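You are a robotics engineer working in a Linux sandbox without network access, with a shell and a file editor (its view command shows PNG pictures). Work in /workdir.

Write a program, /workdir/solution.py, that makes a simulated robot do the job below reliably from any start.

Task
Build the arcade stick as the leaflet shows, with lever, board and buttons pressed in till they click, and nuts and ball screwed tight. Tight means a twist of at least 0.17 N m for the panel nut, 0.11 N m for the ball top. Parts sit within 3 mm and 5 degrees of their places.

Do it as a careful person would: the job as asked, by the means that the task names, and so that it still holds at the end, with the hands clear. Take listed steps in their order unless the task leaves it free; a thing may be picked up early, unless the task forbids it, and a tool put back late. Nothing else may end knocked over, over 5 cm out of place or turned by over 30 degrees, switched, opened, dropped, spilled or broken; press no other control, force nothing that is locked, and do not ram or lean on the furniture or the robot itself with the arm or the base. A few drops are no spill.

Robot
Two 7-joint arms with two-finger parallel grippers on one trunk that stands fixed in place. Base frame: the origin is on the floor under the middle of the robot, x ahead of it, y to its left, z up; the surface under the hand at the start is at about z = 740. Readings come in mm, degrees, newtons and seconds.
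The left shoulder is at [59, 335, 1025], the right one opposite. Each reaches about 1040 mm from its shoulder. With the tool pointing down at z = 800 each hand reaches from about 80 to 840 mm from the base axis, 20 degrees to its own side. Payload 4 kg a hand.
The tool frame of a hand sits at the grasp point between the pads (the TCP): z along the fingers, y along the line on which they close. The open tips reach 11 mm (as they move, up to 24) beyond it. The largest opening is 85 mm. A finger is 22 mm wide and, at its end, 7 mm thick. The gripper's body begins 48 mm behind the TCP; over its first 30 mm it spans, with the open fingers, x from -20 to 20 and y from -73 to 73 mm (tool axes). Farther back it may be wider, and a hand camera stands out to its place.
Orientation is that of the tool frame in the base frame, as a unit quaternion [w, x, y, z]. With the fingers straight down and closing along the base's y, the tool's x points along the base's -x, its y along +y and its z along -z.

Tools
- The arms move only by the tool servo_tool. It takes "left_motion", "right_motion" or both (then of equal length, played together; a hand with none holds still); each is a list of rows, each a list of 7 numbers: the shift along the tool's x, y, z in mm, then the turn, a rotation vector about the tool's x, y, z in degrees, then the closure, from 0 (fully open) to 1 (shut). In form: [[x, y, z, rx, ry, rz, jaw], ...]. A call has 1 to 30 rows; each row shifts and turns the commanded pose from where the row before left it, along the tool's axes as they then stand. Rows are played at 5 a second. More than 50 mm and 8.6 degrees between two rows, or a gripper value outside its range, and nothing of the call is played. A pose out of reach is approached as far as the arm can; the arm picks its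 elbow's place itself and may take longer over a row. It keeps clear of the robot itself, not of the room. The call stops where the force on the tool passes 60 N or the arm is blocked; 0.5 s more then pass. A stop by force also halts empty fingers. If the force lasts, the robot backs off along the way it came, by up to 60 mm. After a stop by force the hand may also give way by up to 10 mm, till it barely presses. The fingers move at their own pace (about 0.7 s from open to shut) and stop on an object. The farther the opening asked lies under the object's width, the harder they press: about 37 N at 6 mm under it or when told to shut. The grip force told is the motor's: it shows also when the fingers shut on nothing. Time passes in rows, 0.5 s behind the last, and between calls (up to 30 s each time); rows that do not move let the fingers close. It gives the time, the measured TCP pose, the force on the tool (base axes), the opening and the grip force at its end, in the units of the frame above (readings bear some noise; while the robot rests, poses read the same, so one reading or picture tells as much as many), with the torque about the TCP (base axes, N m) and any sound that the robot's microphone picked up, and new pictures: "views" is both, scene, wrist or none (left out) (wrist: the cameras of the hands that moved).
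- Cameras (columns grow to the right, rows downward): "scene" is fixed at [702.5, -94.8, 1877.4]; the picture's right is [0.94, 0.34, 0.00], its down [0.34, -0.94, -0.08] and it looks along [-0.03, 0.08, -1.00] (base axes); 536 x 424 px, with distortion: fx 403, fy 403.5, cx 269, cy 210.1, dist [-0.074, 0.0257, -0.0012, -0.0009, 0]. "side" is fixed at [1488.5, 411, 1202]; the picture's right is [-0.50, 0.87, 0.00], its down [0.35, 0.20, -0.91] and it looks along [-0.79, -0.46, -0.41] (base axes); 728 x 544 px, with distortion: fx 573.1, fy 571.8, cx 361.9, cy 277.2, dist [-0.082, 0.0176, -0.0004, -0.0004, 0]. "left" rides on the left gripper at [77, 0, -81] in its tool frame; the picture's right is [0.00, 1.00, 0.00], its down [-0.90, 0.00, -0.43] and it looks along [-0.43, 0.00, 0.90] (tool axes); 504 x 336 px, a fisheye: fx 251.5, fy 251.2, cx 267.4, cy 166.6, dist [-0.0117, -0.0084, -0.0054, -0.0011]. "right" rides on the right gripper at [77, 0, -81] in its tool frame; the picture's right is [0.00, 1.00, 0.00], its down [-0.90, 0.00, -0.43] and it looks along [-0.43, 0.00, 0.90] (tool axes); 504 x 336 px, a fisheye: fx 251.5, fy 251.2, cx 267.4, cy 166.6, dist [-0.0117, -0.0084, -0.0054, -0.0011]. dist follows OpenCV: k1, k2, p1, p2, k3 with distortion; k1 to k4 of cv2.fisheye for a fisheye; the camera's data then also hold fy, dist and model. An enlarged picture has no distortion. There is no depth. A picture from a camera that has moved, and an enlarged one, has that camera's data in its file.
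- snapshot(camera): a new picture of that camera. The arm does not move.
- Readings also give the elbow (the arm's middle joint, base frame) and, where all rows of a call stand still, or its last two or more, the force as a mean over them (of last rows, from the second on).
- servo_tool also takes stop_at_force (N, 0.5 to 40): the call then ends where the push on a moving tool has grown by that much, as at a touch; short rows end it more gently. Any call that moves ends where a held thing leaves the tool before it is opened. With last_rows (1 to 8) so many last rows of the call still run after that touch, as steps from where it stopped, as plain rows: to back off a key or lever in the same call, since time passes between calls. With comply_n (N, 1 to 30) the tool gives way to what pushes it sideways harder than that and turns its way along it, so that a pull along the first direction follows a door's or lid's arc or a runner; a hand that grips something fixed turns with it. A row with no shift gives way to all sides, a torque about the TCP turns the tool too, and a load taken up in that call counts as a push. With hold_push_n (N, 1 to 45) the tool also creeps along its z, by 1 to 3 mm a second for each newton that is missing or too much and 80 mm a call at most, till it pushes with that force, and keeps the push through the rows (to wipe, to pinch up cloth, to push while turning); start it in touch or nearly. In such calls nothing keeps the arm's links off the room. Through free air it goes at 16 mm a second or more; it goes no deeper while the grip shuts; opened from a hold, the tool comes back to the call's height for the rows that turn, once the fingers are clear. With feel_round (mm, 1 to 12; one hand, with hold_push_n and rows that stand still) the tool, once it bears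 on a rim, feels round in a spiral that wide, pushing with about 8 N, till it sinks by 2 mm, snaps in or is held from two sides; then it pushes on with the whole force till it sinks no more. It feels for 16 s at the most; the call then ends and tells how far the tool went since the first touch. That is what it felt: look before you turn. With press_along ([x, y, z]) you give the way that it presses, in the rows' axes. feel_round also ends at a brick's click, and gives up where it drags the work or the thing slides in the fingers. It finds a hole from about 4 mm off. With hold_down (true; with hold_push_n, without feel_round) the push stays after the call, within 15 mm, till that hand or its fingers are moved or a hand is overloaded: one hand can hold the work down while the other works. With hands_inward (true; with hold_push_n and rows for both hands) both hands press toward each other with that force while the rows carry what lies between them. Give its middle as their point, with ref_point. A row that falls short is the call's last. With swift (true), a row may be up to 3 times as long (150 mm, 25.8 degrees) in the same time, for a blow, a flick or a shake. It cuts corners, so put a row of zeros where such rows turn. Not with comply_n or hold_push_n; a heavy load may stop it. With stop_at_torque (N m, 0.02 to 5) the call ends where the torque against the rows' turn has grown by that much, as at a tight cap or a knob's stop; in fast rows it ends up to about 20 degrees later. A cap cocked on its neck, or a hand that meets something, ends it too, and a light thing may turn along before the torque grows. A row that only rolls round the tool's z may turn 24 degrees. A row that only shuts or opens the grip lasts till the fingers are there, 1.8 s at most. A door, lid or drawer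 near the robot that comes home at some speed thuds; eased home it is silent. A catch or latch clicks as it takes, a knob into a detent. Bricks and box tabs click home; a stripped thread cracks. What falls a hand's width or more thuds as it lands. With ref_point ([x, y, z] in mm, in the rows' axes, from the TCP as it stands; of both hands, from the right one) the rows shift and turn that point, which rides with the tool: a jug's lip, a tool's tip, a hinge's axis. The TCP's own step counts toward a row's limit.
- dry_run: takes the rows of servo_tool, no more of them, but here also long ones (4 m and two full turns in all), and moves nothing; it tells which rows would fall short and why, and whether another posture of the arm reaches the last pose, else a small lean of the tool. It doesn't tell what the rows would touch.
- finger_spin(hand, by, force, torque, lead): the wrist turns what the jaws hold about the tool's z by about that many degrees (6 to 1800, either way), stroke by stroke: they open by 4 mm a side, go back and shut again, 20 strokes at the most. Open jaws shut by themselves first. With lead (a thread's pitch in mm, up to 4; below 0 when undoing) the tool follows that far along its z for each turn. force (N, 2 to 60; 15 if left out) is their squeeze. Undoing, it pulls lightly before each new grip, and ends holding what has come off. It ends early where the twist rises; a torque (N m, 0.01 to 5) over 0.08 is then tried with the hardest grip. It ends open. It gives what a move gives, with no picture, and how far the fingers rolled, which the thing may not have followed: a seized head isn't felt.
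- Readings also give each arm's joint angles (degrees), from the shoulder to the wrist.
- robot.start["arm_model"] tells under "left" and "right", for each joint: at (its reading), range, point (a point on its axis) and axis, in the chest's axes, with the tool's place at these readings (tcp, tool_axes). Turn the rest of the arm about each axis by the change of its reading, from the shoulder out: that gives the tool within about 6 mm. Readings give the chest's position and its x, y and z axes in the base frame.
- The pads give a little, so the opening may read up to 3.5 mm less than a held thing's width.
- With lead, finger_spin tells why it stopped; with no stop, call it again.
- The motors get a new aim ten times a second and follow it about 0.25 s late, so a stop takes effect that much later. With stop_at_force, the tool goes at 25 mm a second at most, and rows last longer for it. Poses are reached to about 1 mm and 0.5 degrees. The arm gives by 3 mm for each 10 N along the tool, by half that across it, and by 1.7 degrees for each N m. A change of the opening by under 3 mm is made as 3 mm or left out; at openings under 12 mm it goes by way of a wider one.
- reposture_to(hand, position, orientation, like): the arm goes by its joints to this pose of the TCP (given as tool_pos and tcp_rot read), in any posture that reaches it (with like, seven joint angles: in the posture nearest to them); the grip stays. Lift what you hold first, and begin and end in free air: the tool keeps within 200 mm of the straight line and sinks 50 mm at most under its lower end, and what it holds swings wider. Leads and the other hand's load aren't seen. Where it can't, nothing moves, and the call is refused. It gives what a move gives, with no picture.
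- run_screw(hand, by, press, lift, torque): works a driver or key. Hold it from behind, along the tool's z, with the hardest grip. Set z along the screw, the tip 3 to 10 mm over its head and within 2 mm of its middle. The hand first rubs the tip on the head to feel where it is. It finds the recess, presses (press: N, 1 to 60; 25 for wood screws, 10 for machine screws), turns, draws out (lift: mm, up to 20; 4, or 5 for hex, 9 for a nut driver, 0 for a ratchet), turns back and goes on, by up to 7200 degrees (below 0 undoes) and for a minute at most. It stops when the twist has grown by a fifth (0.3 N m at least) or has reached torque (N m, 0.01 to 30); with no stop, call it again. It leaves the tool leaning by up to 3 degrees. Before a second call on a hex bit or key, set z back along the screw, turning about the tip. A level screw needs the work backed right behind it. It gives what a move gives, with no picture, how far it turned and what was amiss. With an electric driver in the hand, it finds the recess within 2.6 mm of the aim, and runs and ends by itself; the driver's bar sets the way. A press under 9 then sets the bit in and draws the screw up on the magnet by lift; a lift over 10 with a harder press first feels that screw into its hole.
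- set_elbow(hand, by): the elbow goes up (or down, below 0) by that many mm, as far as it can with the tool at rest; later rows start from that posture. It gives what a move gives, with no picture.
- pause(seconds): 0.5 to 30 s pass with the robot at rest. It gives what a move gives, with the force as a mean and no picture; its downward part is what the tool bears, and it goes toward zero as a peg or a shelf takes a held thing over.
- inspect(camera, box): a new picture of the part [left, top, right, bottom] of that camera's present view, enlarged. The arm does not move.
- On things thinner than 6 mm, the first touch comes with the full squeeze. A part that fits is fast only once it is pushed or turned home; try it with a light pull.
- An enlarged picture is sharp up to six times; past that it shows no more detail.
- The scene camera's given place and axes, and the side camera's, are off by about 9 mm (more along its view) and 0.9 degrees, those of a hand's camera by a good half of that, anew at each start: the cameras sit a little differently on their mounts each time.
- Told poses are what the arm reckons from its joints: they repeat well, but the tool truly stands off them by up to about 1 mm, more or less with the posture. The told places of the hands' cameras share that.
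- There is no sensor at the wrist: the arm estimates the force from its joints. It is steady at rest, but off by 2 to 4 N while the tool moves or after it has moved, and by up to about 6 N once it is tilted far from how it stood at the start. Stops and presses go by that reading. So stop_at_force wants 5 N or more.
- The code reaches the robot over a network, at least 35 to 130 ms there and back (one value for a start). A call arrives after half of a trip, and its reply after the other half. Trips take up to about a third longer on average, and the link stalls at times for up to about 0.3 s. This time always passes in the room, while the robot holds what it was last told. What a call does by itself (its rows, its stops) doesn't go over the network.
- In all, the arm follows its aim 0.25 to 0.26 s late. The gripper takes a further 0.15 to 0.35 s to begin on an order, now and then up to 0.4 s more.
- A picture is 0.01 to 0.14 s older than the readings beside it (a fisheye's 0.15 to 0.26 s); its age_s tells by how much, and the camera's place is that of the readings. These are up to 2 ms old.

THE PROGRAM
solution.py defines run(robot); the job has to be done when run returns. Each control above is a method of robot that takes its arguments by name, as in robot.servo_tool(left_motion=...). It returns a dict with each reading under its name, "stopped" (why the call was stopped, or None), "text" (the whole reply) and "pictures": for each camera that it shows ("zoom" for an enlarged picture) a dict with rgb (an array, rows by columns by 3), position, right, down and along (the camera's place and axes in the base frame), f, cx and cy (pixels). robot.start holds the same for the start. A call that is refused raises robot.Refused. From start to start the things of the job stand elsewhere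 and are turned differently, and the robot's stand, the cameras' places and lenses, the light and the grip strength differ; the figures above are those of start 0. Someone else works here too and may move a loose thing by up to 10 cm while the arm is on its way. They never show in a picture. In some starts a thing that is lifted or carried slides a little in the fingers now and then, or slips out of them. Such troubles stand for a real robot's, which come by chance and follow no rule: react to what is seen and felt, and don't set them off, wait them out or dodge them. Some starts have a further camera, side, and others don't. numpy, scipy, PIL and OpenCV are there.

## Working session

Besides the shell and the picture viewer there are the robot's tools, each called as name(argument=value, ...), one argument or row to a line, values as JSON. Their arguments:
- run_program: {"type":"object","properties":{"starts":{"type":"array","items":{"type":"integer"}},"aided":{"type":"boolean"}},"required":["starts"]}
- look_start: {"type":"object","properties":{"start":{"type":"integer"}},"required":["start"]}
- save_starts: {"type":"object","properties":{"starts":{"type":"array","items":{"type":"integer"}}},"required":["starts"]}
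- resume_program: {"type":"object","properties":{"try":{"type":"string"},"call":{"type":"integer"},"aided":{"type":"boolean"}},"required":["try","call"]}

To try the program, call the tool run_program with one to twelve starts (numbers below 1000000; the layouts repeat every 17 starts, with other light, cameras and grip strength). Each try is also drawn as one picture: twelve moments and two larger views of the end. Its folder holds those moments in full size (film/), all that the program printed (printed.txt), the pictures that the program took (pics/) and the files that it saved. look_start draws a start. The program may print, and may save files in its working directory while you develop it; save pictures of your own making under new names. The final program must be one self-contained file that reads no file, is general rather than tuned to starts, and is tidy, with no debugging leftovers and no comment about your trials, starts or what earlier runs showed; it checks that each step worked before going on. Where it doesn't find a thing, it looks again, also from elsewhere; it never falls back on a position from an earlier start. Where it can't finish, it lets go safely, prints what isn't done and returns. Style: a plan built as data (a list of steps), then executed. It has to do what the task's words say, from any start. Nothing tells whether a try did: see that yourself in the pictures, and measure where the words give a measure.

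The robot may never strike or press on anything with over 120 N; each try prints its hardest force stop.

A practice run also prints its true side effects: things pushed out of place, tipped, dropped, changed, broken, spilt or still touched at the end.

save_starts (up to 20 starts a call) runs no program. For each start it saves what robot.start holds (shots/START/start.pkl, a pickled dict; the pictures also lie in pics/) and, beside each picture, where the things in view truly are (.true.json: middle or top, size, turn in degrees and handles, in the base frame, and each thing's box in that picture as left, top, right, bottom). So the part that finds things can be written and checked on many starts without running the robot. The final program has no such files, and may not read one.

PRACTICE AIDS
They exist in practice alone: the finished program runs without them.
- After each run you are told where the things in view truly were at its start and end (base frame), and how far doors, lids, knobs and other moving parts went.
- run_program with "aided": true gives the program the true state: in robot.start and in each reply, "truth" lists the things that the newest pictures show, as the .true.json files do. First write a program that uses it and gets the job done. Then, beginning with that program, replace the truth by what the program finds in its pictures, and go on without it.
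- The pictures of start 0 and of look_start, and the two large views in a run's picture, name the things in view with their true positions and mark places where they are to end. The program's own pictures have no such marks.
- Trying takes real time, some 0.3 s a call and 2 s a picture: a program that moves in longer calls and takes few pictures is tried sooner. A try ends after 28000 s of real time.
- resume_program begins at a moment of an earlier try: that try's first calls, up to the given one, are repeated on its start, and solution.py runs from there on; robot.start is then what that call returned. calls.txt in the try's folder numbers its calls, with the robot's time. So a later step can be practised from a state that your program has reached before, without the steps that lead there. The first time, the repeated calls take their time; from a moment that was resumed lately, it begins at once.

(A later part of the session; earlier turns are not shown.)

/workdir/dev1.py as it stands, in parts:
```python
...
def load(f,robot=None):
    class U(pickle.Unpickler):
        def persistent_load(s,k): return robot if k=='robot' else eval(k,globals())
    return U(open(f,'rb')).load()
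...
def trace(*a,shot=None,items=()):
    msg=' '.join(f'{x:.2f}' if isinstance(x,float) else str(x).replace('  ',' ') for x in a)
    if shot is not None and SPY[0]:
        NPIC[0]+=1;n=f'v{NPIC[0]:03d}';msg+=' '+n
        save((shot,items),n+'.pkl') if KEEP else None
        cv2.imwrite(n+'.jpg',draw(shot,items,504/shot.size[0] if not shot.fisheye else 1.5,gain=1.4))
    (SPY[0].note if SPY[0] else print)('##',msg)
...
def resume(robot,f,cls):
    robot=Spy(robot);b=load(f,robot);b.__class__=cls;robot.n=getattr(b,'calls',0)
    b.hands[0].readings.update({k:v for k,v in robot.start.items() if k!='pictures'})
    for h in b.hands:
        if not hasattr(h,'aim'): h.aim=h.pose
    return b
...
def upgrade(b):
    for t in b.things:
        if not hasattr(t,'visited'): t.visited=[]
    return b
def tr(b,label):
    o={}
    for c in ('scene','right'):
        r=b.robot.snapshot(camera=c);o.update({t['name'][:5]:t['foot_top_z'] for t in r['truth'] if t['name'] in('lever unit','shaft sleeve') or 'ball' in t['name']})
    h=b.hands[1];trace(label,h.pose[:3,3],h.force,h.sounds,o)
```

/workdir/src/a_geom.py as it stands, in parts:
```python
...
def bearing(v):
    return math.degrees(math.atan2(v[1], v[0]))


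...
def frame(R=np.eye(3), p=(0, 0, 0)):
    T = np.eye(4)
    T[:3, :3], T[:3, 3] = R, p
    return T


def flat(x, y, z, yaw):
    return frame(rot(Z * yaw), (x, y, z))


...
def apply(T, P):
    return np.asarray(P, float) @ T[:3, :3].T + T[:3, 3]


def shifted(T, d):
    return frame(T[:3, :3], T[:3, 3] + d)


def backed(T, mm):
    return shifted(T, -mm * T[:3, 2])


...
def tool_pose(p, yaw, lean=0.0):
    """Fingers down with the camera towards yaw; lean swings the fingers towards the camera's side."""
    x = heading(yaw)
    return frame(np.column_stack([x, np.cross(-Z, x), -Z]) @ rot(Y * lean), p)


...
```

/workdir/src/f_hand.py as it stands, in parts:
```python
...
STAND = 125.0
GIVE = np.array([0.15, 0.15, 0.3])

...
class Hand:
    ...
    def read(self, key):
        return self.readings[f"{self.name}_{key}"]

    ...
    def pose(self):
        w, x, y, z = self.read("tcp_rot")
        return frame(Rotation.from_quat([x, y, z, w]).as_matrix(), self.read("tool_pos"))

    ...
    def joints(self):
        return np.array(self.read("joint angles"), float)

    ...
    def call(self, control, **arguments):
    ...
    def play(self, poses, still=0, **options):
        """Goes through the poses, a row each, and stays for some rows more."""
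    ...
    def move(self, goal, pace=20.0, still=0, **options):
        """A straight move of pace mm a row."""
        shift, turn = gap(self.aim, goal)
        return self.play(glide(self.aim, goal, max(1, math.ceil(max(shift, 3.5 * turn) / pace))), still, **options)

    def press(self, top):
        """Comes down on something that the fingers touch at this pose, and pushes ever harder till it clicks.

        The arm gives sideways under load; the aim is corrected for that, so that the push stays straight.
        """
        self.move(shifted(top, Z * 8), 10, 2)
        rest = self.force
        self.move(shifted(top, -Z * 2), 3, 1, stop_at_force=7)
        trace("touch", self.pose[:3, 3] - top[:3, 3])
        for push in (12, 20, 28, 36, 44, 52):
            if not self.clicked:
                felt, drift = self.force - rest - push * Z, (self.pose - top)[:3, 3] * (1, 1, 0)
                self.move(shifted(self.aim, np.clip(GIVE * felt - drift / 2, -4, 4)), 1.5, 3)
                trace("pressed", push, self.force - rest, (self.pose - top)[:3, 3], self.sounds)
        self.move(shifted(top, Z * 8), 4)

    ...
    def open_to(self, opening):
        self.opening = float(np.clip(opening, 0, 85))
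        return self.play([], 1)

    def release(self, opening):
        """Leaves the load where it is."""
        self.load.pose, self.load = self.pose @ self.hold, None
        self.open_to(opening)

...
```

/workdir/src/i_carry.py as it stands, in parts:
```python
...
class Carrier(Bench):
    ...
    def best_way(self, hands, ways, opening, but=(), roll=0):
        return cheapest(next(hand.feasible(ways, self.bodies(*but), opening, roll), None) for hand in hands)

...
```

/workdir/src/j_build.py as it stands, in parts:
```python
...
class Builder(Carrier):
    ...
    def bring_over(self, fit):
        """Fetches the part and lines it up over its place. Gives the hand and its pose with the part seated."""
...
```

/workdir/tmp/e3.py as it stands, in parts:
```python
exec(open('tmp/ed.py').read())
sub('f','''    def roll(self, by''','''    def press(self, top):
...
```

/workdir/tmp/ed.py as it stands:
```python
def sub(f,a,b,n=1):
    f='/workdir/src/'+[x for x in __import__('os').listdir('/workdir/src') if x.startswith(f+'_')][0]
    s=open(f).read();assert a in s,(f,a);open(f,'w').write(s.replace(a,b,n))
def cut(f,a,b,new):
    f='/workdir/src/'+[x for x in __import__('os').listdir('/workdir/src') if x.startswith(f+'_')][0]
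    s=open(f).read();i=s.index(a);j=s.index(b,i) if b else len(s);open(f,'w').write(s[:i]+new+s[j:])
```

```bash
cd /workdir && ./lg 032 "load ball" 400 | grep -E "##" | cut -c1-150
```

```text
## load ball [0.89 0.89] 0.77 [-0.32 0.1  0. ] [-0. -0. 0.] v004
## released [0.36 0.16 4.8 ] [ 0.9 -1.4 2.5] 50.30 []
## down [0.26 0.06 2.6 ] [ 0. -1.3 2.1] 50.30 []
## seen [ -0.25  0.41 -12.6 ] 0.90 [0.66 0.16 1.9 ]
## seen [ 0.72  0.46 -12.6 ] 0.89 [-0.04 0.36 2.5 ]
## spun 360.0 4 None [0.06 0.76 1.2 ] [2.6 0.5 0.5] 49.30 []
## spun 72.0 2 it has come off its thread and is still held [0.66 0.06 0.4 ] [-0.3 -0.4 1.5] 33.70 ['pop', 'snap']
## open [0.66 0.16 0.4 ] [-1.1 -0.1 0.9] 49.60 []
## spun 360.0 3 None [0.76 0.36 0.5 ] [ 1.1 -0.1 2.7] 49.30 []
## spun 360.0 3 None [ 0.76 0.26 -1.3 ] [0.8 0.2 1.1] 49.30 []
## spun 120.0 2 it has come off its thread and is still held [ 0.16 -0.44 -1.7 ] [ 0.3 -0.8 1.4] 34.30 ['pop', 'snap']
## open [ 0.16 -0.34 -1.7 ] [ 0. -0.7 1.4] 50.30 []
## spun 154.0 4 the twist at the wrist rose to the torque asked for [ 0.36 -0.04 -1.1 ] [ 0.6 -0.4 -0.1] 49.30 []
##  [ 668.1 -102.1 858.7] [ 0.6 -0.4 -0.1] [] {'shaft': [784, 825], 'lever': [748, 836]}
## side 7.5 [ 1.86 -6.44 -1.5 ] [-2.1 2.4 2. ] 46.20 []
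## side 9 [ 1.96 -6.54 -1.6 ] [-2.9 3.1 2.1] 46.90 []
## side 10 [ 1.96 -6.74 -1.7 ] [-2.2 4.5 1.9] 46.90 []
## side 11 [ 2.06 -6.84 -1.7 ] [-2.2 5.5 0.8] 46.90 []
## side 12 [ 3.66 -11.34 -1.5 ] [ 0.4 -1.6 2.8] 46.20 ['pop']
## back [ 0.06 -0.34 -1.5 ] [ 1. -1.2 0.4] 46.20 []
##  [ 667.8 -102.4 858.3] [ 1. -1.2 0.4] [] {'shaft': [785, 826]}
## touch [ 0.61 -0.06 -1.63]
## pressed 12 [ 1.3 -2.1 4.5] [ 0.51 0.44 -1.73] []
## pressed 20 [ 0.8 -1.6 10. ] [ 0.81 0.04 -1.83] []
## pressed 28 [ 0.3 -0.7 12.5] [ 1.31 0.04 -1.93] []
## pressed 36 [ 1.1 -0.8 16.4] [ 1.71 0.54 -2.33] []
## pressed 44 [-2.2 -1.9 22.1] [ 0.51 -0.16 -3.23] []
## pressed 52 [-2.3 -1.7 26.6] [ 0.51 -0.16 -3.23] []
## end [ 0.06 0.16 32.4 ] [-1.2 -0.6 -1.3] 0.00 []
##  [ 667.8 -101.9 892.2] [-1.2 -0.6 -1.3] [] {'shaft': [784, 825]}
```

```bash
cd /workdir && cat > tmp/e4.py <<'EOF'
exec(open('tmp/ed.py').read())
cut('f','        for push in (12, 20','        self.move(shifted(top, Z * 8), 4)','''        for _ in range(14):
            felt, drift = self.force - rest, (self.pose - top)[:3, 3]
            if self.clicked or felt[2] > PUSH - 2:
                break
            aside = np.clip(0.25 * felt - 0.5 * drift, -3, 3) * (1, 1, 0)
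            self.move(shifted(self.aim, aside - Z * np.clip(0.3 * (PUSH - felt[2]), 1.5, 5)), 2.5, 3)
            trace("pressed", self.force - rest, (self.pose - top)[:3, 3], self.sounds)
''')
sub('f','GIVE = np.array([0.15, 0.15, 0.3])','PUSH = 53.0')
sub('f','self.move(shifted(top, Z * 8), 4)','self.move(shifted(top, Z * 8), 5)')
EOF
python3 tmp/e4.py; cat > solution.py <<'EOF'
exec(open('/workdir/dev1.py').read())
def run(robot):
    b=upgrade(resume(robot,'/workdir/runs/027_start3/s16.pkl',Builder))
    P=apply(b.case.pose,(*STUDS[0],DECK+6));h=b.hands[1]
    w=b.best_way([h],[Way([backed(tool_pose(P,y),tip(25)-2.5+u) for u in (90,0)]) for y in range(0,360,30)],40,[],70)
    b.go(w);h.open_to(40);h.move(w.poses[1],8,1,stop_at_force=10)
    def yaw():
        r=b.robot.snapshot(camera='right');c=[t for t in r['truth'] if 'nut' in t['name'] and np.linalg.norm(t['centre']-P)<20];return c[0]['yaw'] if c else None
    h.open_to(0);h.play([],4);z0=h.read('torque')[2];out=[(0,yaw())]
    for step,n in ((-2,12),(2,26)):
        for i in range(n):
            h.play([h.aim@flat(0,0,0,step)],4);out.append((round(h.read('torque')[2]-z0,2),yaw()))
        trace('curve',z0,out,h.sounds);out=[]
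    h.open_to(40);h.move(backed(h.aim,70))
    fit=Fit('ball',flat(*LEVER_AT,104.8,0),9,4)
    h,goal=b.bring_over(fit);t=h.load
    def n(label,still=4):
        h.play([],still);trace(label,h.pose[:3,3]-goal[:3,3],h.force,h.width,h.sounds);s=list(h.sounds);h.sounds.clear();return s
    h.move(shifted(goal,Z*5),3,4);h.release(50);n('released',8)
    G=shifted(goal,Z*2);h.move(G);n('down');C=goal[:3,3]+Z*2
    for i in range(40):
        h.move(tool_pose(C-Z*min(i/6,4),bearing(h.aim[:3,0])))
        r=h.call("finger_spin",hand=h.name,by=60,lead=1.0,force=6,torque=.17);h.aim=h.pose;h.opening=h.width
        if h.sounds or r['stopped']:
            s=n(f"spun {i} {r['fingers rolled']} {r['strokes']} {r['stopped']}")
            if 'pop' in s: h.open_to(50);n('open')
            else: break
    h.open_to(46);G=h.aim;y=G[:3,1]
    for d in (9,11,12,13):
        h.move(shifted(G,y*d),2)
        if n(f'side {d}'): break
    h.move(G,2);n('back');tr(b,'');h.move(backed(h.aim,40));h.open_to(0)
    h.press(backed(frame(h.aim[:3,:3],[*C[:2],740+103+17.5]),tip(0)));n('end');tr(b,'');h.move(backed(h.aim,40))
EOF
```

```text
(no output)
```

resume_program(
  try="027_start3",
  call=768,
  aided=true,
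)

```text
start 3: the program ran to its end; ended at 2108 s after 203 calls; force stops 0; side effects: none; picture: runs/033_start3/film.png
truly, at the start (base frame, mm): arcade stick case middle [628.0, -26.0, 773.0], turned 101.0 degrees; top panel middle [964.0, 34.0, 754.0], turned 160.0 degrees; shaft sleeve middle [326.0, -187.0, 760.0], turned -37.0 degrees; dust cover middle [434.0, -155.0, 746.0], turned 144.0 degrees; lever unit middle [901.0, -247.0, 766.0], turned -49.0 degrees; encoder board middle [1009.0, -222.0, 746.0], turned 85.0 degrees; arcade button middle [480.0, -11.0, 757.0], turned -158.0 degrees; arcade button middle [477.0, 100.0, 757.0], turned -65.0 degrees; arcade button middle [428.0, 236.0, 757.0], turned -10.0 degrees; arcade button middle [402.0, 161.0, 757.0], turned 96.0 degrees; arcade button middle [339.0, 204.0, 757.0], turned 138.0 degrees; arcade button middle [466.0, -90.0, 757.0], turned -65.0 degrees; arcade button middle [318.0, -44.0, 757.0], turned 33.0 degrees; arcade button middle [375.0, 76.0, 757.0], turned -25.0 degrees; small button middle [820.0, -134.0, 753.0], turned -127.0 degrees; small button middle [313.0, -295.0, 753.0], turned 171.0 degrees
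truly, at the end (base frame, mm): arcade stick case middle [628.0, -26.0, 773.0], turned 102.0 degrees; top panel middle [628.0, -27.0, 792.0], turned 101.0 degrees; shaft sleeve middle [669.0, -102.0, 804.0], turned -143.0 degrees; dust cover middle [668.0, -102.0, 800.0], turned 96.0 degrees; arcade button middle [688.0, -36.0, 785.0], turned -143.0 degrees; arcade button middle [649.0, -43.0, 785.0], turned -84.0 degrees; arcade button middle [628.0, -8.0, 785.0], turned -30.0 degrees; arcade button middle [668.0, 0.0, 785.0], turned 18.0 degrees; arcade button middle [621.0, 30.0, 785.0], turned -174.0 degrees; arcade button middle [660.0, 38.0, 785.0], turned -13.0 degrees; arcade button middle [620.0, 70.0, 785.0], turned 75.0 degrees; arcade button middle [659.0, 78.0, 785.0], turned 45.0 degrees; small button middle [570.0, -20.0, 785.0], turned -77.0 degrees; small button middle [313.0, -295.0, 753.0], turned 171.0 degrees; panel nut middle [595.0, -151.0, 800.0], turned -65.0 degrees; panel nut middle [549.0, 75.0, 800.0], turned 146.0 degrees
```

```bash
cd /workdir && ./lg 033 "curve" 700 | grep -E "##" | grep -v -E "locate|seat" | sed 's/\.0)/)/g; s/, /,/g'; grep finger_spin runs/033*/log.txt | cut -d' ' -f2 | sed -n '1p;2p;$p' | paste -s
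```

```text
## curve 0.31 [(0,-58),(-0.17,-58),(0.16,-58),(-0.06,-58),(-0.1,-58),(-0.35,-58),(-0.5,-57),(-0.42,-55),(-0.44,-54),(-0.31,-52),(-0.25,-50),(-0.31,-48),(-0.32,-45)] []
## curve 0.31 [(-0.21,-46),(-0.18,-48),(-0.24,-49),(-0.11,-51),(-0.02,-52),(0.13,-54),(0.09,-55),(0.11,-57),(0.03,-59),(0.22,-60),(0.1,-62),(0.11,-63),(0.42,-64),(-0.13,-64),(0.09,-65),(0.05,-65),(0.15,-65),(0,-65),(0.17,-65),(0.29,-65),(0.06,-66),(-0.16,-66),(-0.06,-66),(-0.28,-66),(-0.4,-66),(-0.13,-66)] []
## took ball 34.70 35
## load ball [0.85 0.85] 1.16 [-0.15 -0.12 0. ] [ 0. -0. -0.] v004
## released [0.32 0.23 4.7 ] [ 0.5 -0.3 1.9] 50.00 []
## down [0.12 0.33 2.4 ] [ 0.5 -1.  2.4] 49.60 []
## spun 0 41.0 1 it has come off its thread and is still held [-0.08 0.53 2.5 ] [0.1 0.7 1.5] 34.30 ['pop','snap']
## open [-0.08 0.53 2.5 ] [-0.2 0.4 1.2] 50.30 []
## spun 15 0.0 1 it has come off its thread and is still held [-0.18 0.93 -0. ] [ 0.2 0.3 -0.2] 34.70 ['pop']
## open [-0.18 0.83 -0. ] [0. 0.1 0. ] 49.60 []
## spun 25 12.0 2 the twist at the wrist rose to the torque asked for [ 0.32 -0.67 -1.3 ] [ 0.1 -0.4 0.3] 51.30 []
## side 9 [-8.78 0.33 -1.3 ] [1.1 1.7 1.3] 46.20 []
## side 11 [-10.78  0.63 -1.2 ] [2.2 0.9 1.7] 46.20 []
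## side 12 [-11.18  0.43 -1.2 ] [2.6 0.2 1.8] 46.20 []
## side 13 [-12.68  0.63 -0.9 ] [ 3.9 -0.2 1.9] 46.20 []
## back [ 0.52 -0.97 -1.4 ] [2. 1.1 1.7] 46.20 []
##  [ 667.9 -103.7 858.6] [2. 1.1 1.7] [] {'shaft': [785,826],'lever': [749,837]}
## touch [ 0.16 0.1 -1.73]
## pressed [-2. -0.7 10.3] [ 1.26 0.2 -1.93] []
## pressed [-1.7 -1.1 14.3] [ 0.86 0.6 -2.03] []
## pressed [-2.1 -0.6 19.6] [ 1.26 0.7 -2.33] []
## pressed [-3.8 -1.3 26.6] [-0.24 0.1 -3.03] []
## pressed [-4.9 -2.3 32.1] [-0.14 0.2 -3.03] []
## pressed [-5.1 -1.7 37.8] [-0.34 0.1 -3.03] []
## pressed [-5.9 -1.4 43.7] [-0.34 0.1 -3.13] []
## pressed [-4.3 -1.2 46.4] [-0.54 0.1 -3.13] []
## pressed [-4. -1.3 48.7] [-0.64 0.  -3.23] []
## pressed [-0.1 -1.2 4.2] [ 0.76 -0.3 -2.53] []
## pressed [-1.6 -1.7 10.8] [-0.14 -0.3 -2.93] []
## pressed [-2.3 -1.8 16.5] [-0.24 -0.3 -3.03] []
## pressed [-4.9 -2. 23.1] [-0.14 -0.3 -3.03] []
## pressed [-5.6 -2. 29.9] [-0.24 -0.3 -3.13] []
## end [-0.38 0.23 30.5 ] [0.8 0.2 0.4] 0.00 []
##  [ 667. -102.5 890.5] [0.8 0.2 0.4] [] {'shaft': [784,825]}
t1715.1	t1726.3	t2059.5
```

```bash
cd /workdir && ./lg 033 "## touch" 260 | grep -v "##" | sed -n '6,12p'; for r in 014 015 016 017 018 019; do ./lg $r . 230 | grep -B4 -A1 "heard" | cut -c1-210| head -14; done | head -44
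```

```text
958 t2090.2 S 6r[0.8,1.1,5,0,0,0]j1.00 -> r [667.1,-102.7,881.4] F[-4,-1.4,38.1] w0.0 g28.7  
959 t2091.7 S 5r[0.6,1,4.6,0,0,0]j1.00 -> r [667.1,-102.7,881.3] F[-4.8,-1.1,44] w0.0 g28.8  
960 t2093.2 S 5r[0.6,1.2,2.8,0,0,0]j1.00 -> r [666.9,-102.7,881.3] F[-3.2,-0.9,46.7] w0.0 g28.5  
961 t2094.6 S 4r[0.4,0.8,2,0,0,0]j1.00 -> r [666.8,-102.8,881.2] F[-2.9,-1,49] w0.0 g29.5  
962 t2096.4 S 4r[0.4,0.6,1.5,0,0,0]j1.00 -> r [668.2,-103.1,881.9] F[1,-0.9,4.5] w0.0 g30.7 STOP stopped in row 4 (right hand): the arm was blocked; the commanded pose is now the measured one ['stops so far: 1', 'stopped in row 4 (right hand): the arm was bloc
963 t2098.2 S 6r[0.3,0.6,5,0,0,0]j1.00 -> r [667.3,-103.1,881.5] F[-0.5,-1.4,11.1] w0.0 g30.0  ['stops so far: 1']
964 t2099.9 S 6r[0.4,0.5,5,0,0,0]j1.00 -> r [667.2,-103.1,881.4] F[-1.2,-1.5,16.8] w0.0 g28.7  ['stops so far: 1']
## [ 669.22 -100.47 791.7 ]
204 t386.5 S 4r[-1.5,-1.3,59,0,0,0.7]j0.48 -> r [668.7,-100.7,803] F[0.3,-0.2,0.6] w52.0 g31.3  
205 t388.5 S 8r[0,0,13,0,0,0]j0.48 saf=7 -> r [669.9,-100.6,797.7] F[0.6,1,1.6] w52.0 g30.2 STOP stopped in row 7 (right hand): the force on the tool changed by as much as was asked; the commanded pose now lies
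206 t393.8 S 10r[0,0,0,0,0,0]j0.48 hold_push_n=20 feel_round=4 -> r [667.7,-102.1,792.4] F[0.3,-1.5,1.6] w52.0 g31.1 STOP stopped in row 10 (right hand): it sank and bears again, or is held from two sides; the 
207 t396.4 S 10r[0,0,0,0,0,0]j0.48 hold_push_n=35 -> r [667.6,-102.6,790.6] F[-12.9,-6.2,33.3] w52.0 g31.4  ['heard: snap']
208 t398.9 S 10r[0,0,0,0,0,0]j0.48 hold_push_n=45 -> r [668,-102.2,787.2] F[-17,-7.3,43.9] w52.0 g31.1  
201 t368.7 S 4r[-0,-0.1,11,0,0,0]j0.65 saf=7 -> r [667.4,-101.8,803.9] F[0.8,-0.8,3.7] w30.9 g0.4  
## touch -0.00
202 t371.8 S 10r[0,0,0,0,0,0]j0.65 hold_push_n=20 -> r [669.7,-101.4,803] F[1.6,-1.3,15] w35.4 g0.1  
## pressed 20 -0.90 []
203 t374.3 S 10r[0,0,0,0,0,0]j0.65 hold_push_n=32 -> r [668.2,-101.8,802.6] F[-11.2,-5.9,32.4] w28.9 g10.8  ['heard: snap']
## pressed 32 -1.30 ['snap']
```

```bash
cd /workdir
cat > solution.py <<'EOF'
exec(open('/workdir/dev1.py').read())
def run(robot):
    b=upgrade(resume(robot,'/workdir/runs/027_start3/s16.pkl',Builder))
    fit=Fit('ball',flat(*LEVER_AT,104.8,0),9,4)
    h,goal=b.bring_over(fit);t=h.load;C=goal[:3,3]
    def n(label,still=4):
        h.play([],still);trace(label,h.pose[:3,3]-C,h.force,h.width,h.sounds);s=list(h.sounds);h.sounds.clear();return s
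    def at(z,d=0): return tool_pose(C+Z*z+d,bearing(h.aim[:3,0]))
    def spin(by,**k): m=math.ceil(abs(by)/20);h.play([h.aim@flat(0,0,0,by*(i+1)/m) for i in range(m)],**k)
    h.move(shifted(goal,Z*5),3,4);h.release(50);h.move(at(28));h.open_to(29)
    for i in range(6):
        spin((-160-h.joints[6])*h.arm.roll_sense)
        h.move(at(10),2,0,stop_at_force=7);h.play([],4,hold_push_n=9);n('on')
        spin(320,hold_push_n=9);n('spun');h.play([],6,hold_push_n=1)
        h.move(at(27),6)
    h.open_to(46);h.move(at(-1),8);h.open_to(0);n('grip');z0=h.read('torque')[2];spin(-5);out=[]
    h.open_to(46);spin(-90);h.open_to(0);z0=h.read('torque')[2]
    for i in range(10): spin(3,still=3);out.append(round(h.read('torque')[2]-z0,2))
    trace(out);h.open_to(46);n('open');tr(b,'')
    def side(ds):
        y=h.aim[:3,1]
        for d in ds:
            h.move(at(-1,y*d),2)
            if n(f'side {d}'): break
        h.move(at(-1),2);n('back')
    side((9,11,12,13,14));tr(b,'')
    h.move(at(40));h.open_to(0);h.move(at(21),4,0,stop_at_force=7)
    for f in (20,32): h.play([],10,hold_push_n=f);n(f'push {f}')
    h.play([],10,hold_push_n=1);h.move(at(40));h.open_to(46);h.move(at(-1),8);n('after');tr(b,'')
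    side((7,9));tr(b,'')
    h.open_to(0)
    for f in (20,30): h.play([],10,hold_push_n=f);n(f'gripped push {f}')
    for a in (-6,12,-6): spin(a,still=3,hold_push_n=30);n('twist')
    h.play([],10,hold_push_n=1);h.open_to(46);n('open');tr(b,'');side((7,9))
    h.move(at(60))
EOF
```

```text
(no output)
```

resume_program(
  try="027_start3",
  call=768,
  aided=true,
)

```text
start 3: the program ran to its end; ended at 1805 s after 152 calls; force stops 1, the hardest at 60 N; side effects: none; picture: runs/034_start3/film.png
truly, at the start (base frame, mm): arcade stick case middle [628.0, -26.0, 773.0], turned 101.0 degrees; top panel middle [964.0, 34.0, 754.0], turned 160.0 degrees; shaft sleeve middle [326.0, -187.0, 760.0], turned -37.0 degrees; dust cover middle [434.0, -155.0, 746.0], turned 144.0 degrees; lever unit middle [901.0, -247.0, 766.0], turned -49.0 degrees; encoder board middle [1009.0, -222.0, 746.0], turned 85.0 degrees; arcade button middle [480.0, -11.0, 757.0], turned -158.0 degrees; arcade button middle [477.0, 100.0, 757.0], turned -65.0 degrees; arcade button middle [428.0, 236.0, 757.0], turned -10.0 degrees; arcade button middle [402.0, 161.0, 757.0], turned 96.0 degrees; arcade button middle [339.0, 204.0, 757.0], turned 138.0 degrees; arcade button middle [466.0, -90.0, 757.0], turned -65.0 degrees; arcade button middle [318.0, -44.0, 757.0], turned 33.0 degrees; arcade button middle [375.0, 76.0, 757.0], turned -25.0 degrees; small button middle [820.0, -134.0, 753.0], turned -127.0 degrees; small button middle [313.0, -295.0, 753.0], turned 171.0 degrees
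truly, at the end (base frame, mm): arcade stick case middle [629.0, -28.0, 773.0], turned 102.0 degrees; top panel middle [629.0, -28.0, 792.0], turned 102.0 degrees; shaft sleeve middle [672.0, -102.0, 808.0], turned -143.0 degrees; dust cover middle [671.0, -102.0, 800.0], turned 82.0 degrees; arcade button middle [689.0, -36.0, 785.0], turned -143.0 degrees; arcade button middle [650.0, -44.0, 785.0], turned -84.0 degrees; arcade button middle [629.0, -9.0, 785.0], turned -30.0 degrees; arcade button middle [668.0, -1.0, 785.0], turned 19.0 degrees; arcade button middle [621.0, 29.0, 785.0], turned -174.0 degrees; arcade button middle [660.0, 37.0, 785.0], turned -13.0 degrees; arcade button middle [620.0, 69.0, 785.0], turned 75.0 degrees; arcade button middle [659.0, 77.0, 785.0], turned 46.0 degrees; small button middle [570.0, -21.0, 785.0], turned -76.0 degrees; small button middle [313.0, -295.0, 753.0], turned 171.0 degrees; panel nut middle [596.0, -152.0, 800.0], turned -58.0 degrees; panel nut middle [549.0, 73.0, 800.0], turned 146.0 degrees
```

```bash
cd /workdir && ./lg $(ls runs | tail -1 | cut -c1-3) "load ball" 400 | grep -E "##" | cut -c1-130
```

```text
## load ball [0.89 0.89] 1.21 [-0.21 0.16 0. ] [ 0. 0. -0.] v004
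## on [-0.59 0.16 6.7 ] [1.1 0.1 0.5] 34.00 []
## spun [-20.99  0.56 -7. ] [1.7 0. 0.4] 28.60 ['pop']
## on [-0.19 0.66 17.8 ] [-0.4 1.8 7.9] 29.20 []
## spun [-2.09 1.96 10.6 ] [-4.3 0.7 -2.7] 29.20 []
## on [ 1.91 -0.84 18.7 ] [-1.2 0.6 7.7] 28.90 []
## spun [ 2.01 0.66 18.2 ] [-1.5 2.2 9.5] 28.90 []
## on [-0.19 0.36 14.3 ] [-0.6 -1.1 7.8] 29.60 []
## spun [-1.39 2.76 13.8 ] [-0.7 2.1 9.3] 29.90 []
## on [-1.09 1.06 12.1 ] [-3.4 -2.7 8.1] 29.60 []
## spun [-1.99 4.76 8.2 ] [-3.4 1.  3.3] 29.20 []
## on [-0.69 0.36 13.7 ] [ 1.6 -0.7 8.8] 29.90 []
## spun [-0.79 3.66 13.5 ] [-0.6 2.3 7.5] 29.90 []
## grip [-1.19 1.06 -9.3 ] [-0.5 -1.3 1.4] 31.30 []
## [-0.09, -0.1, -0.07, -0.08, -0.18, -0.02, -0.2, -0.25, -0.2, -0.03]
## open [ 2.71 -0.74 -7. ] [-0.4 0.7 1.3] 45.60 []
##  [ 670.3 -103.2 853.3] [-0.4 0.7 1.3] [] {'shaft': [786, 829], 'lever': [748, 843]}
## side 9 [-5.39 -0.14 -7.6 ] [ 9.3 -6.4 1.6] 46.90 []
## side 11 [-6.09 -0.34 -7.5 ] [10.1 -7.4 0.9] 46.90 []
## side 12 [-6.69 -0.24 -7.6 ] [11.2 -8.2 1.2] 47.30 []
## side 13 [-7.09 -0.24 -7.5 ] [12.2 -8.9 1. ] 47.30 []
## side 14 [-7.39 -0.34 -7.2 ] [12.6 -8.9 0.8] 47.30 []
## back [-0.69 0.56 -9.5 ] [-0.9 -1.2 -0.3] 45.60 []
##  [ 666.9 -101.9 850.8] [-0.9 -1.2 -0.3] [] {'shaft': [787, 830]}
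## push 20 [ 0.91 1.56 26.9 ] [-2.6 -0.9 19.7] 0.00 []
## push 32 [ 2.11 1.76 26.7 ] [-4.1 -2.9 32. ] 0.00 []
## after [ 0.31 -0.64 -1.7 ] [ 1.4 -1.  1.7] 45.90 []
##  [ 667.9 -103.1 858.6] [ 1.4 -1.  1.7] [] {'shaft': [787, 830]}
## side 7 [-3.79 -0.44 -0.9 ] [ 6.1 -1.5 2.1] 46.20 []
## side 9 [-4.99 -0.64 -0.6 ] [ 7.5 -3.1 2.1] 46.90 []
## back [-0.19 -0.14 -1.5 ] [1.5 1.1 0.9] 45.90 []
##  [ 667.4 -102.6 858.8] [1.5 1.1 0.9] [] {'shaft': [787, 830]}
## gripped push 20 [ 5.51 -1.74 -1.6 ] [ 3.8 -3.6 19.5] 34.30 []
## gripped push 30 [ 7.21 -2.64 -3. ] [ 1.2 -4.9 29.9] 34.30 []
## twist [ 7.61 -2.84 -3.3 ] [ 3.4 -3.1 29.3] 34.30 []
## twist [ 7.01 -2.24 -3.5 ] [ 0.9 -5.9 30.4] 34.30 []
## twist [ 7.41 -2.44 -3.5 ] [ 2.9 -3.6 29.7] 34.30 []
## open [ 4.01 -3.04 -2.6 ] [1.9 0.4 1.1] 46.20 []
##  [ 671.6 -105.5 857.7] [1.9 0.4 1.1] [] {'shaft': [786, 829]}
## side 7 [-5.79 -0.04 0.3 ] [ 8.7 -5.1 -0.6] 47.60 []
## side 9 [-6.09 -0.04 0.3 ] [ 9.7 -5.9 -1. ] 47.90 []
## back [-2.99 0.46 0.2 ] [ 1.8 -1.8 -0.1] 46.90 []
```

```bash
cd /workdir && ls -la . src tmp | head -120 && wc -l src/*.py
```

```text
.:
total 96
drwxr-xr-x  8 agent agent  4096 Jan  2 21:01 .
drwxr-xr-x 22 root  root   4096 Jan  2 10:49 ..
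-rw-r--r--  1 agent agent 25049 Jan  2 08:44 all.txt
-rw-r--r--  1 agent agent  3089 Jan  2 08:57 dev0.py
-rw-r--r--  1 agent agent  8204 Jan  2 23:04 dev1.py
-rw-r--r--  1 agent agent  2083 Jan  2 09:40 devlib.py
-rwxr-xr-x  1 agent agent   359 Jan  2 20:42 lg
-rw-r--r--  1 agent agent   762 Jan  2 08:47 mont.py
drwxr-xr-x  2 agent agent  4096 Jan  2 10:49 pics
drwxr-xr-x 42 agent agent  4096 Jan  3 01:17 runs
drwxr-xr-x 19 agent agent  4096 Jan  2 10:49 shots
-rw-r--r--  1 agent agent  1869 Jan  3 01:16 solution.py
drwxr-xr-x  2 agent agent  4096 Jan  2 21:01 src
drwxr-xr-x  3 agent agent  4096 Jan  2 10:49 start0
drwxr-xr-x  2 agent agent  4096 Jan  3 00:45 tmp

src:
total 120
drwxr-xr-x 2 agent agent  4096 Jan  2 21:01 .
drwxr-xr-x 8 agent agent  4096 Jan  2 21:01 ..
-rw-r--r-- 1 agent agent  2385 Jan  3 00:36 a_geom.py
-rw-r--r-- 1 agent agent  4154 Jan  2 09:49 b_kin.py
-rw-r--r-- 1 agent agent  6305 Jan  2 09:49 c_shot.py
-rw-r--r-- 1 agent agent 12511 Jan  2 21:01 d_solid.py
-rw-r--r-- 1 agent agent  6825 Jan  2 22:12 e_parts.py
-rw-r--r-- 1 agent agent 12305 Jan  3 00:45 f_hand.py
-rw-r--r-- 1 agent agent  7698 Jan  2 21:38 g_sight.py
-rw-r--r-- 1 agent agent  8848 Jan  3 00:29 h_bench.py
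-rw-r--r-- 1 agent agent 13639 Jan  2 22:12 i_carry.py
-rw-r--r-- 1 agent agent 13100 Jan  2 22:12 j_build.py

tmp:
total 13104
drwxr-xr-x 2 agent agent    4096 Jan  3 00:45 .
drwxr-xr-x 8 agent agent    4096 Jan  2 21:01 ..
-rw-r--r-- 1 agent agent  458939 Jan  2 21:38 a.png
-rw-r--r-- 1 agent agent 1416999 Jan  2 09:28 b.png
-rw-r--r-- 1 agent agent    1624 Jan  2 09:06 dims.py
-rw-r--r-- 1 agent agent    2354 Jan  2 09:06 dims2.py
-rw-r--r-- 1 agent agent    1870 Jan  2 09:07 dims3.py
-rw-r--r-- 1 agent agent    1652 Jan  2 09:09 dims4.py
-rw-r--r-- 1 agent agent    5935 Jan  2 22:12 e1.py
-rw-r--r-- 1 agent agent    1254 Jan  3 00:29 e2.py
-rw-r--r-- 1 agent agent    1362 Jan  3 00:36 e3.py
-rw-r--r-- 1 agent agent     696 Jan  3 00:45 e4.py
-rw-r--r-- 1 agent agent    1074 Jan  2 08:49 easels.pkl
-rw-r--r-- 1 agent agent     422 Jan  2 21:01 ed.py
-rw-r--r-- 1 agent agent     278 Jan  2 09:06 fix11.pkl
-rw-r--r-- 1 agent agent    3322 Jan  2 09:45 found17.pkl
-rw-r--r-- 1 agent agent    3322 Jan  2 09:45 found18.pkl
-rw-r--r-- 1 agent agent    3322 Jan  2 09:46 found19.pkl
-rw-r--r-- 1 agent agent    3322 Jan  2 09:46 found20.pkl
-rw-r--r-- 1 agent agent    3322 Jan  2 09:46 found21.pkl
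-rw-r--r-- 1 agent agent    3322 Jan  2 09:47 found22.pkl
-rw-r--r-- 1 agent agent    1148 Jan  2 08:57 iktest.py
-rw-r--r-- 1 agent agent 3131725 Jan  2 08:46 leaf.png
-rw-r--r-- 1 agent agent    1148 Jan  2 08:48 leaf.py
-rw-r--r-- 1 agent agent    1507 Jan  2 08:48 leaf2.py
-rw-r--r-- 1 agent agent    1509 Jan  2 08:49 leaf3.py
-rw-r--r-- 1 agent agent 1130209 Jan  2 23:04 m.png
-rw-r--r-- 1 agent agent     935 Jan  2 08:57 panel.py
-rw-r--r-- 1 agent agent    2588 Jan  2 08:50 reach.py
-rw-r--r-- 1 agent agent 3757077 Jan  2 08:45 scenes0.png
-rw-r--r-- 1 agent agent 3385588 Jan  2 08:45 scenes1.png
-rw-r--r-- 1 agent agent     474 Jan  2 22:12 t1.py
-rw-r--r-- 1 agent agent    1673 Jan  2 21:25 t2.py
-rw-r--r-- 1 agent agent    2701 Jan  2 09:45 t_cal.py
-rw-r--r-- 1 agent agent    1068 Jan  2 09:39 t_dbg.py
-rw-r--r-- 1 agent agent    1162 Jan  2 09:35 t_survey.py
   94 src/a_geom.py
   83 src/b_kin.py
  134 src/c_shot.py
  232 src/d_solid.py
  132 src/e_parts.py
  254 src/f_hand.py
  150 src/g_sight.py
  168 src/h_bench.py
  248 src/i_carry.py
  238 src/j_build.py
 1733 total
ctx3: src/h_bench.py (calibration, locate, check_load), src/i_carry.py (holds, stage, slide). ./lg RUN PATTERN = compact log. dev1: trace(), check(b,name), resume(robot,pkl,cls), fake_bench(s,cls), plot(b)
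Arm follows COMMANDED pose within ~0.4 mm (stiction noise), corrections from measured pose overshoot -> track commanded pose.
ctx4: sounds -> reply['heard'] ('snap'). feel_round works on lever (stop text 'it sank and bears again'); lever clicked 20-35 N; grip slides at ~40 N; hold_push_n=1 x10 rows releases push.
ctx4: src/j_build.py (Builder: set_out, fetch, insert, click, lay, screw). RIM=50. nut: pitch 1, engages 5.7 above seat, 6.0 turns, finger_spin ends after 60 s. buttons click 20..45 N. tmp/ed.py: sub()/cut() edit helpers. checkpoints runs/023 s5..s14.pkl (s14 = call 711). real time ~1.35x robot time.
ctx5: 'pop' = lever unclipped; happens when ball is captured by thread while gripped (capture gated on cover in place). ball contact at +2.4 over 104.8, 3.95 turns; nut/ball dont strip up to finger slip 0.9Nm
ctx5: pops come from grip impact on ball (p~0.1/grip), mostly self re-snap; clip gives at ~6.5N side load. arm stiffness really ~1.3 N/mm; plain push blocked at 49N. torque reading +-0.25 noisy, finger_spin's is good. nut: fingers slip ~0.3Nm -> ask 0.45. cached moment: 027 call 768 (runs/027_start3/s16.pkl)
```

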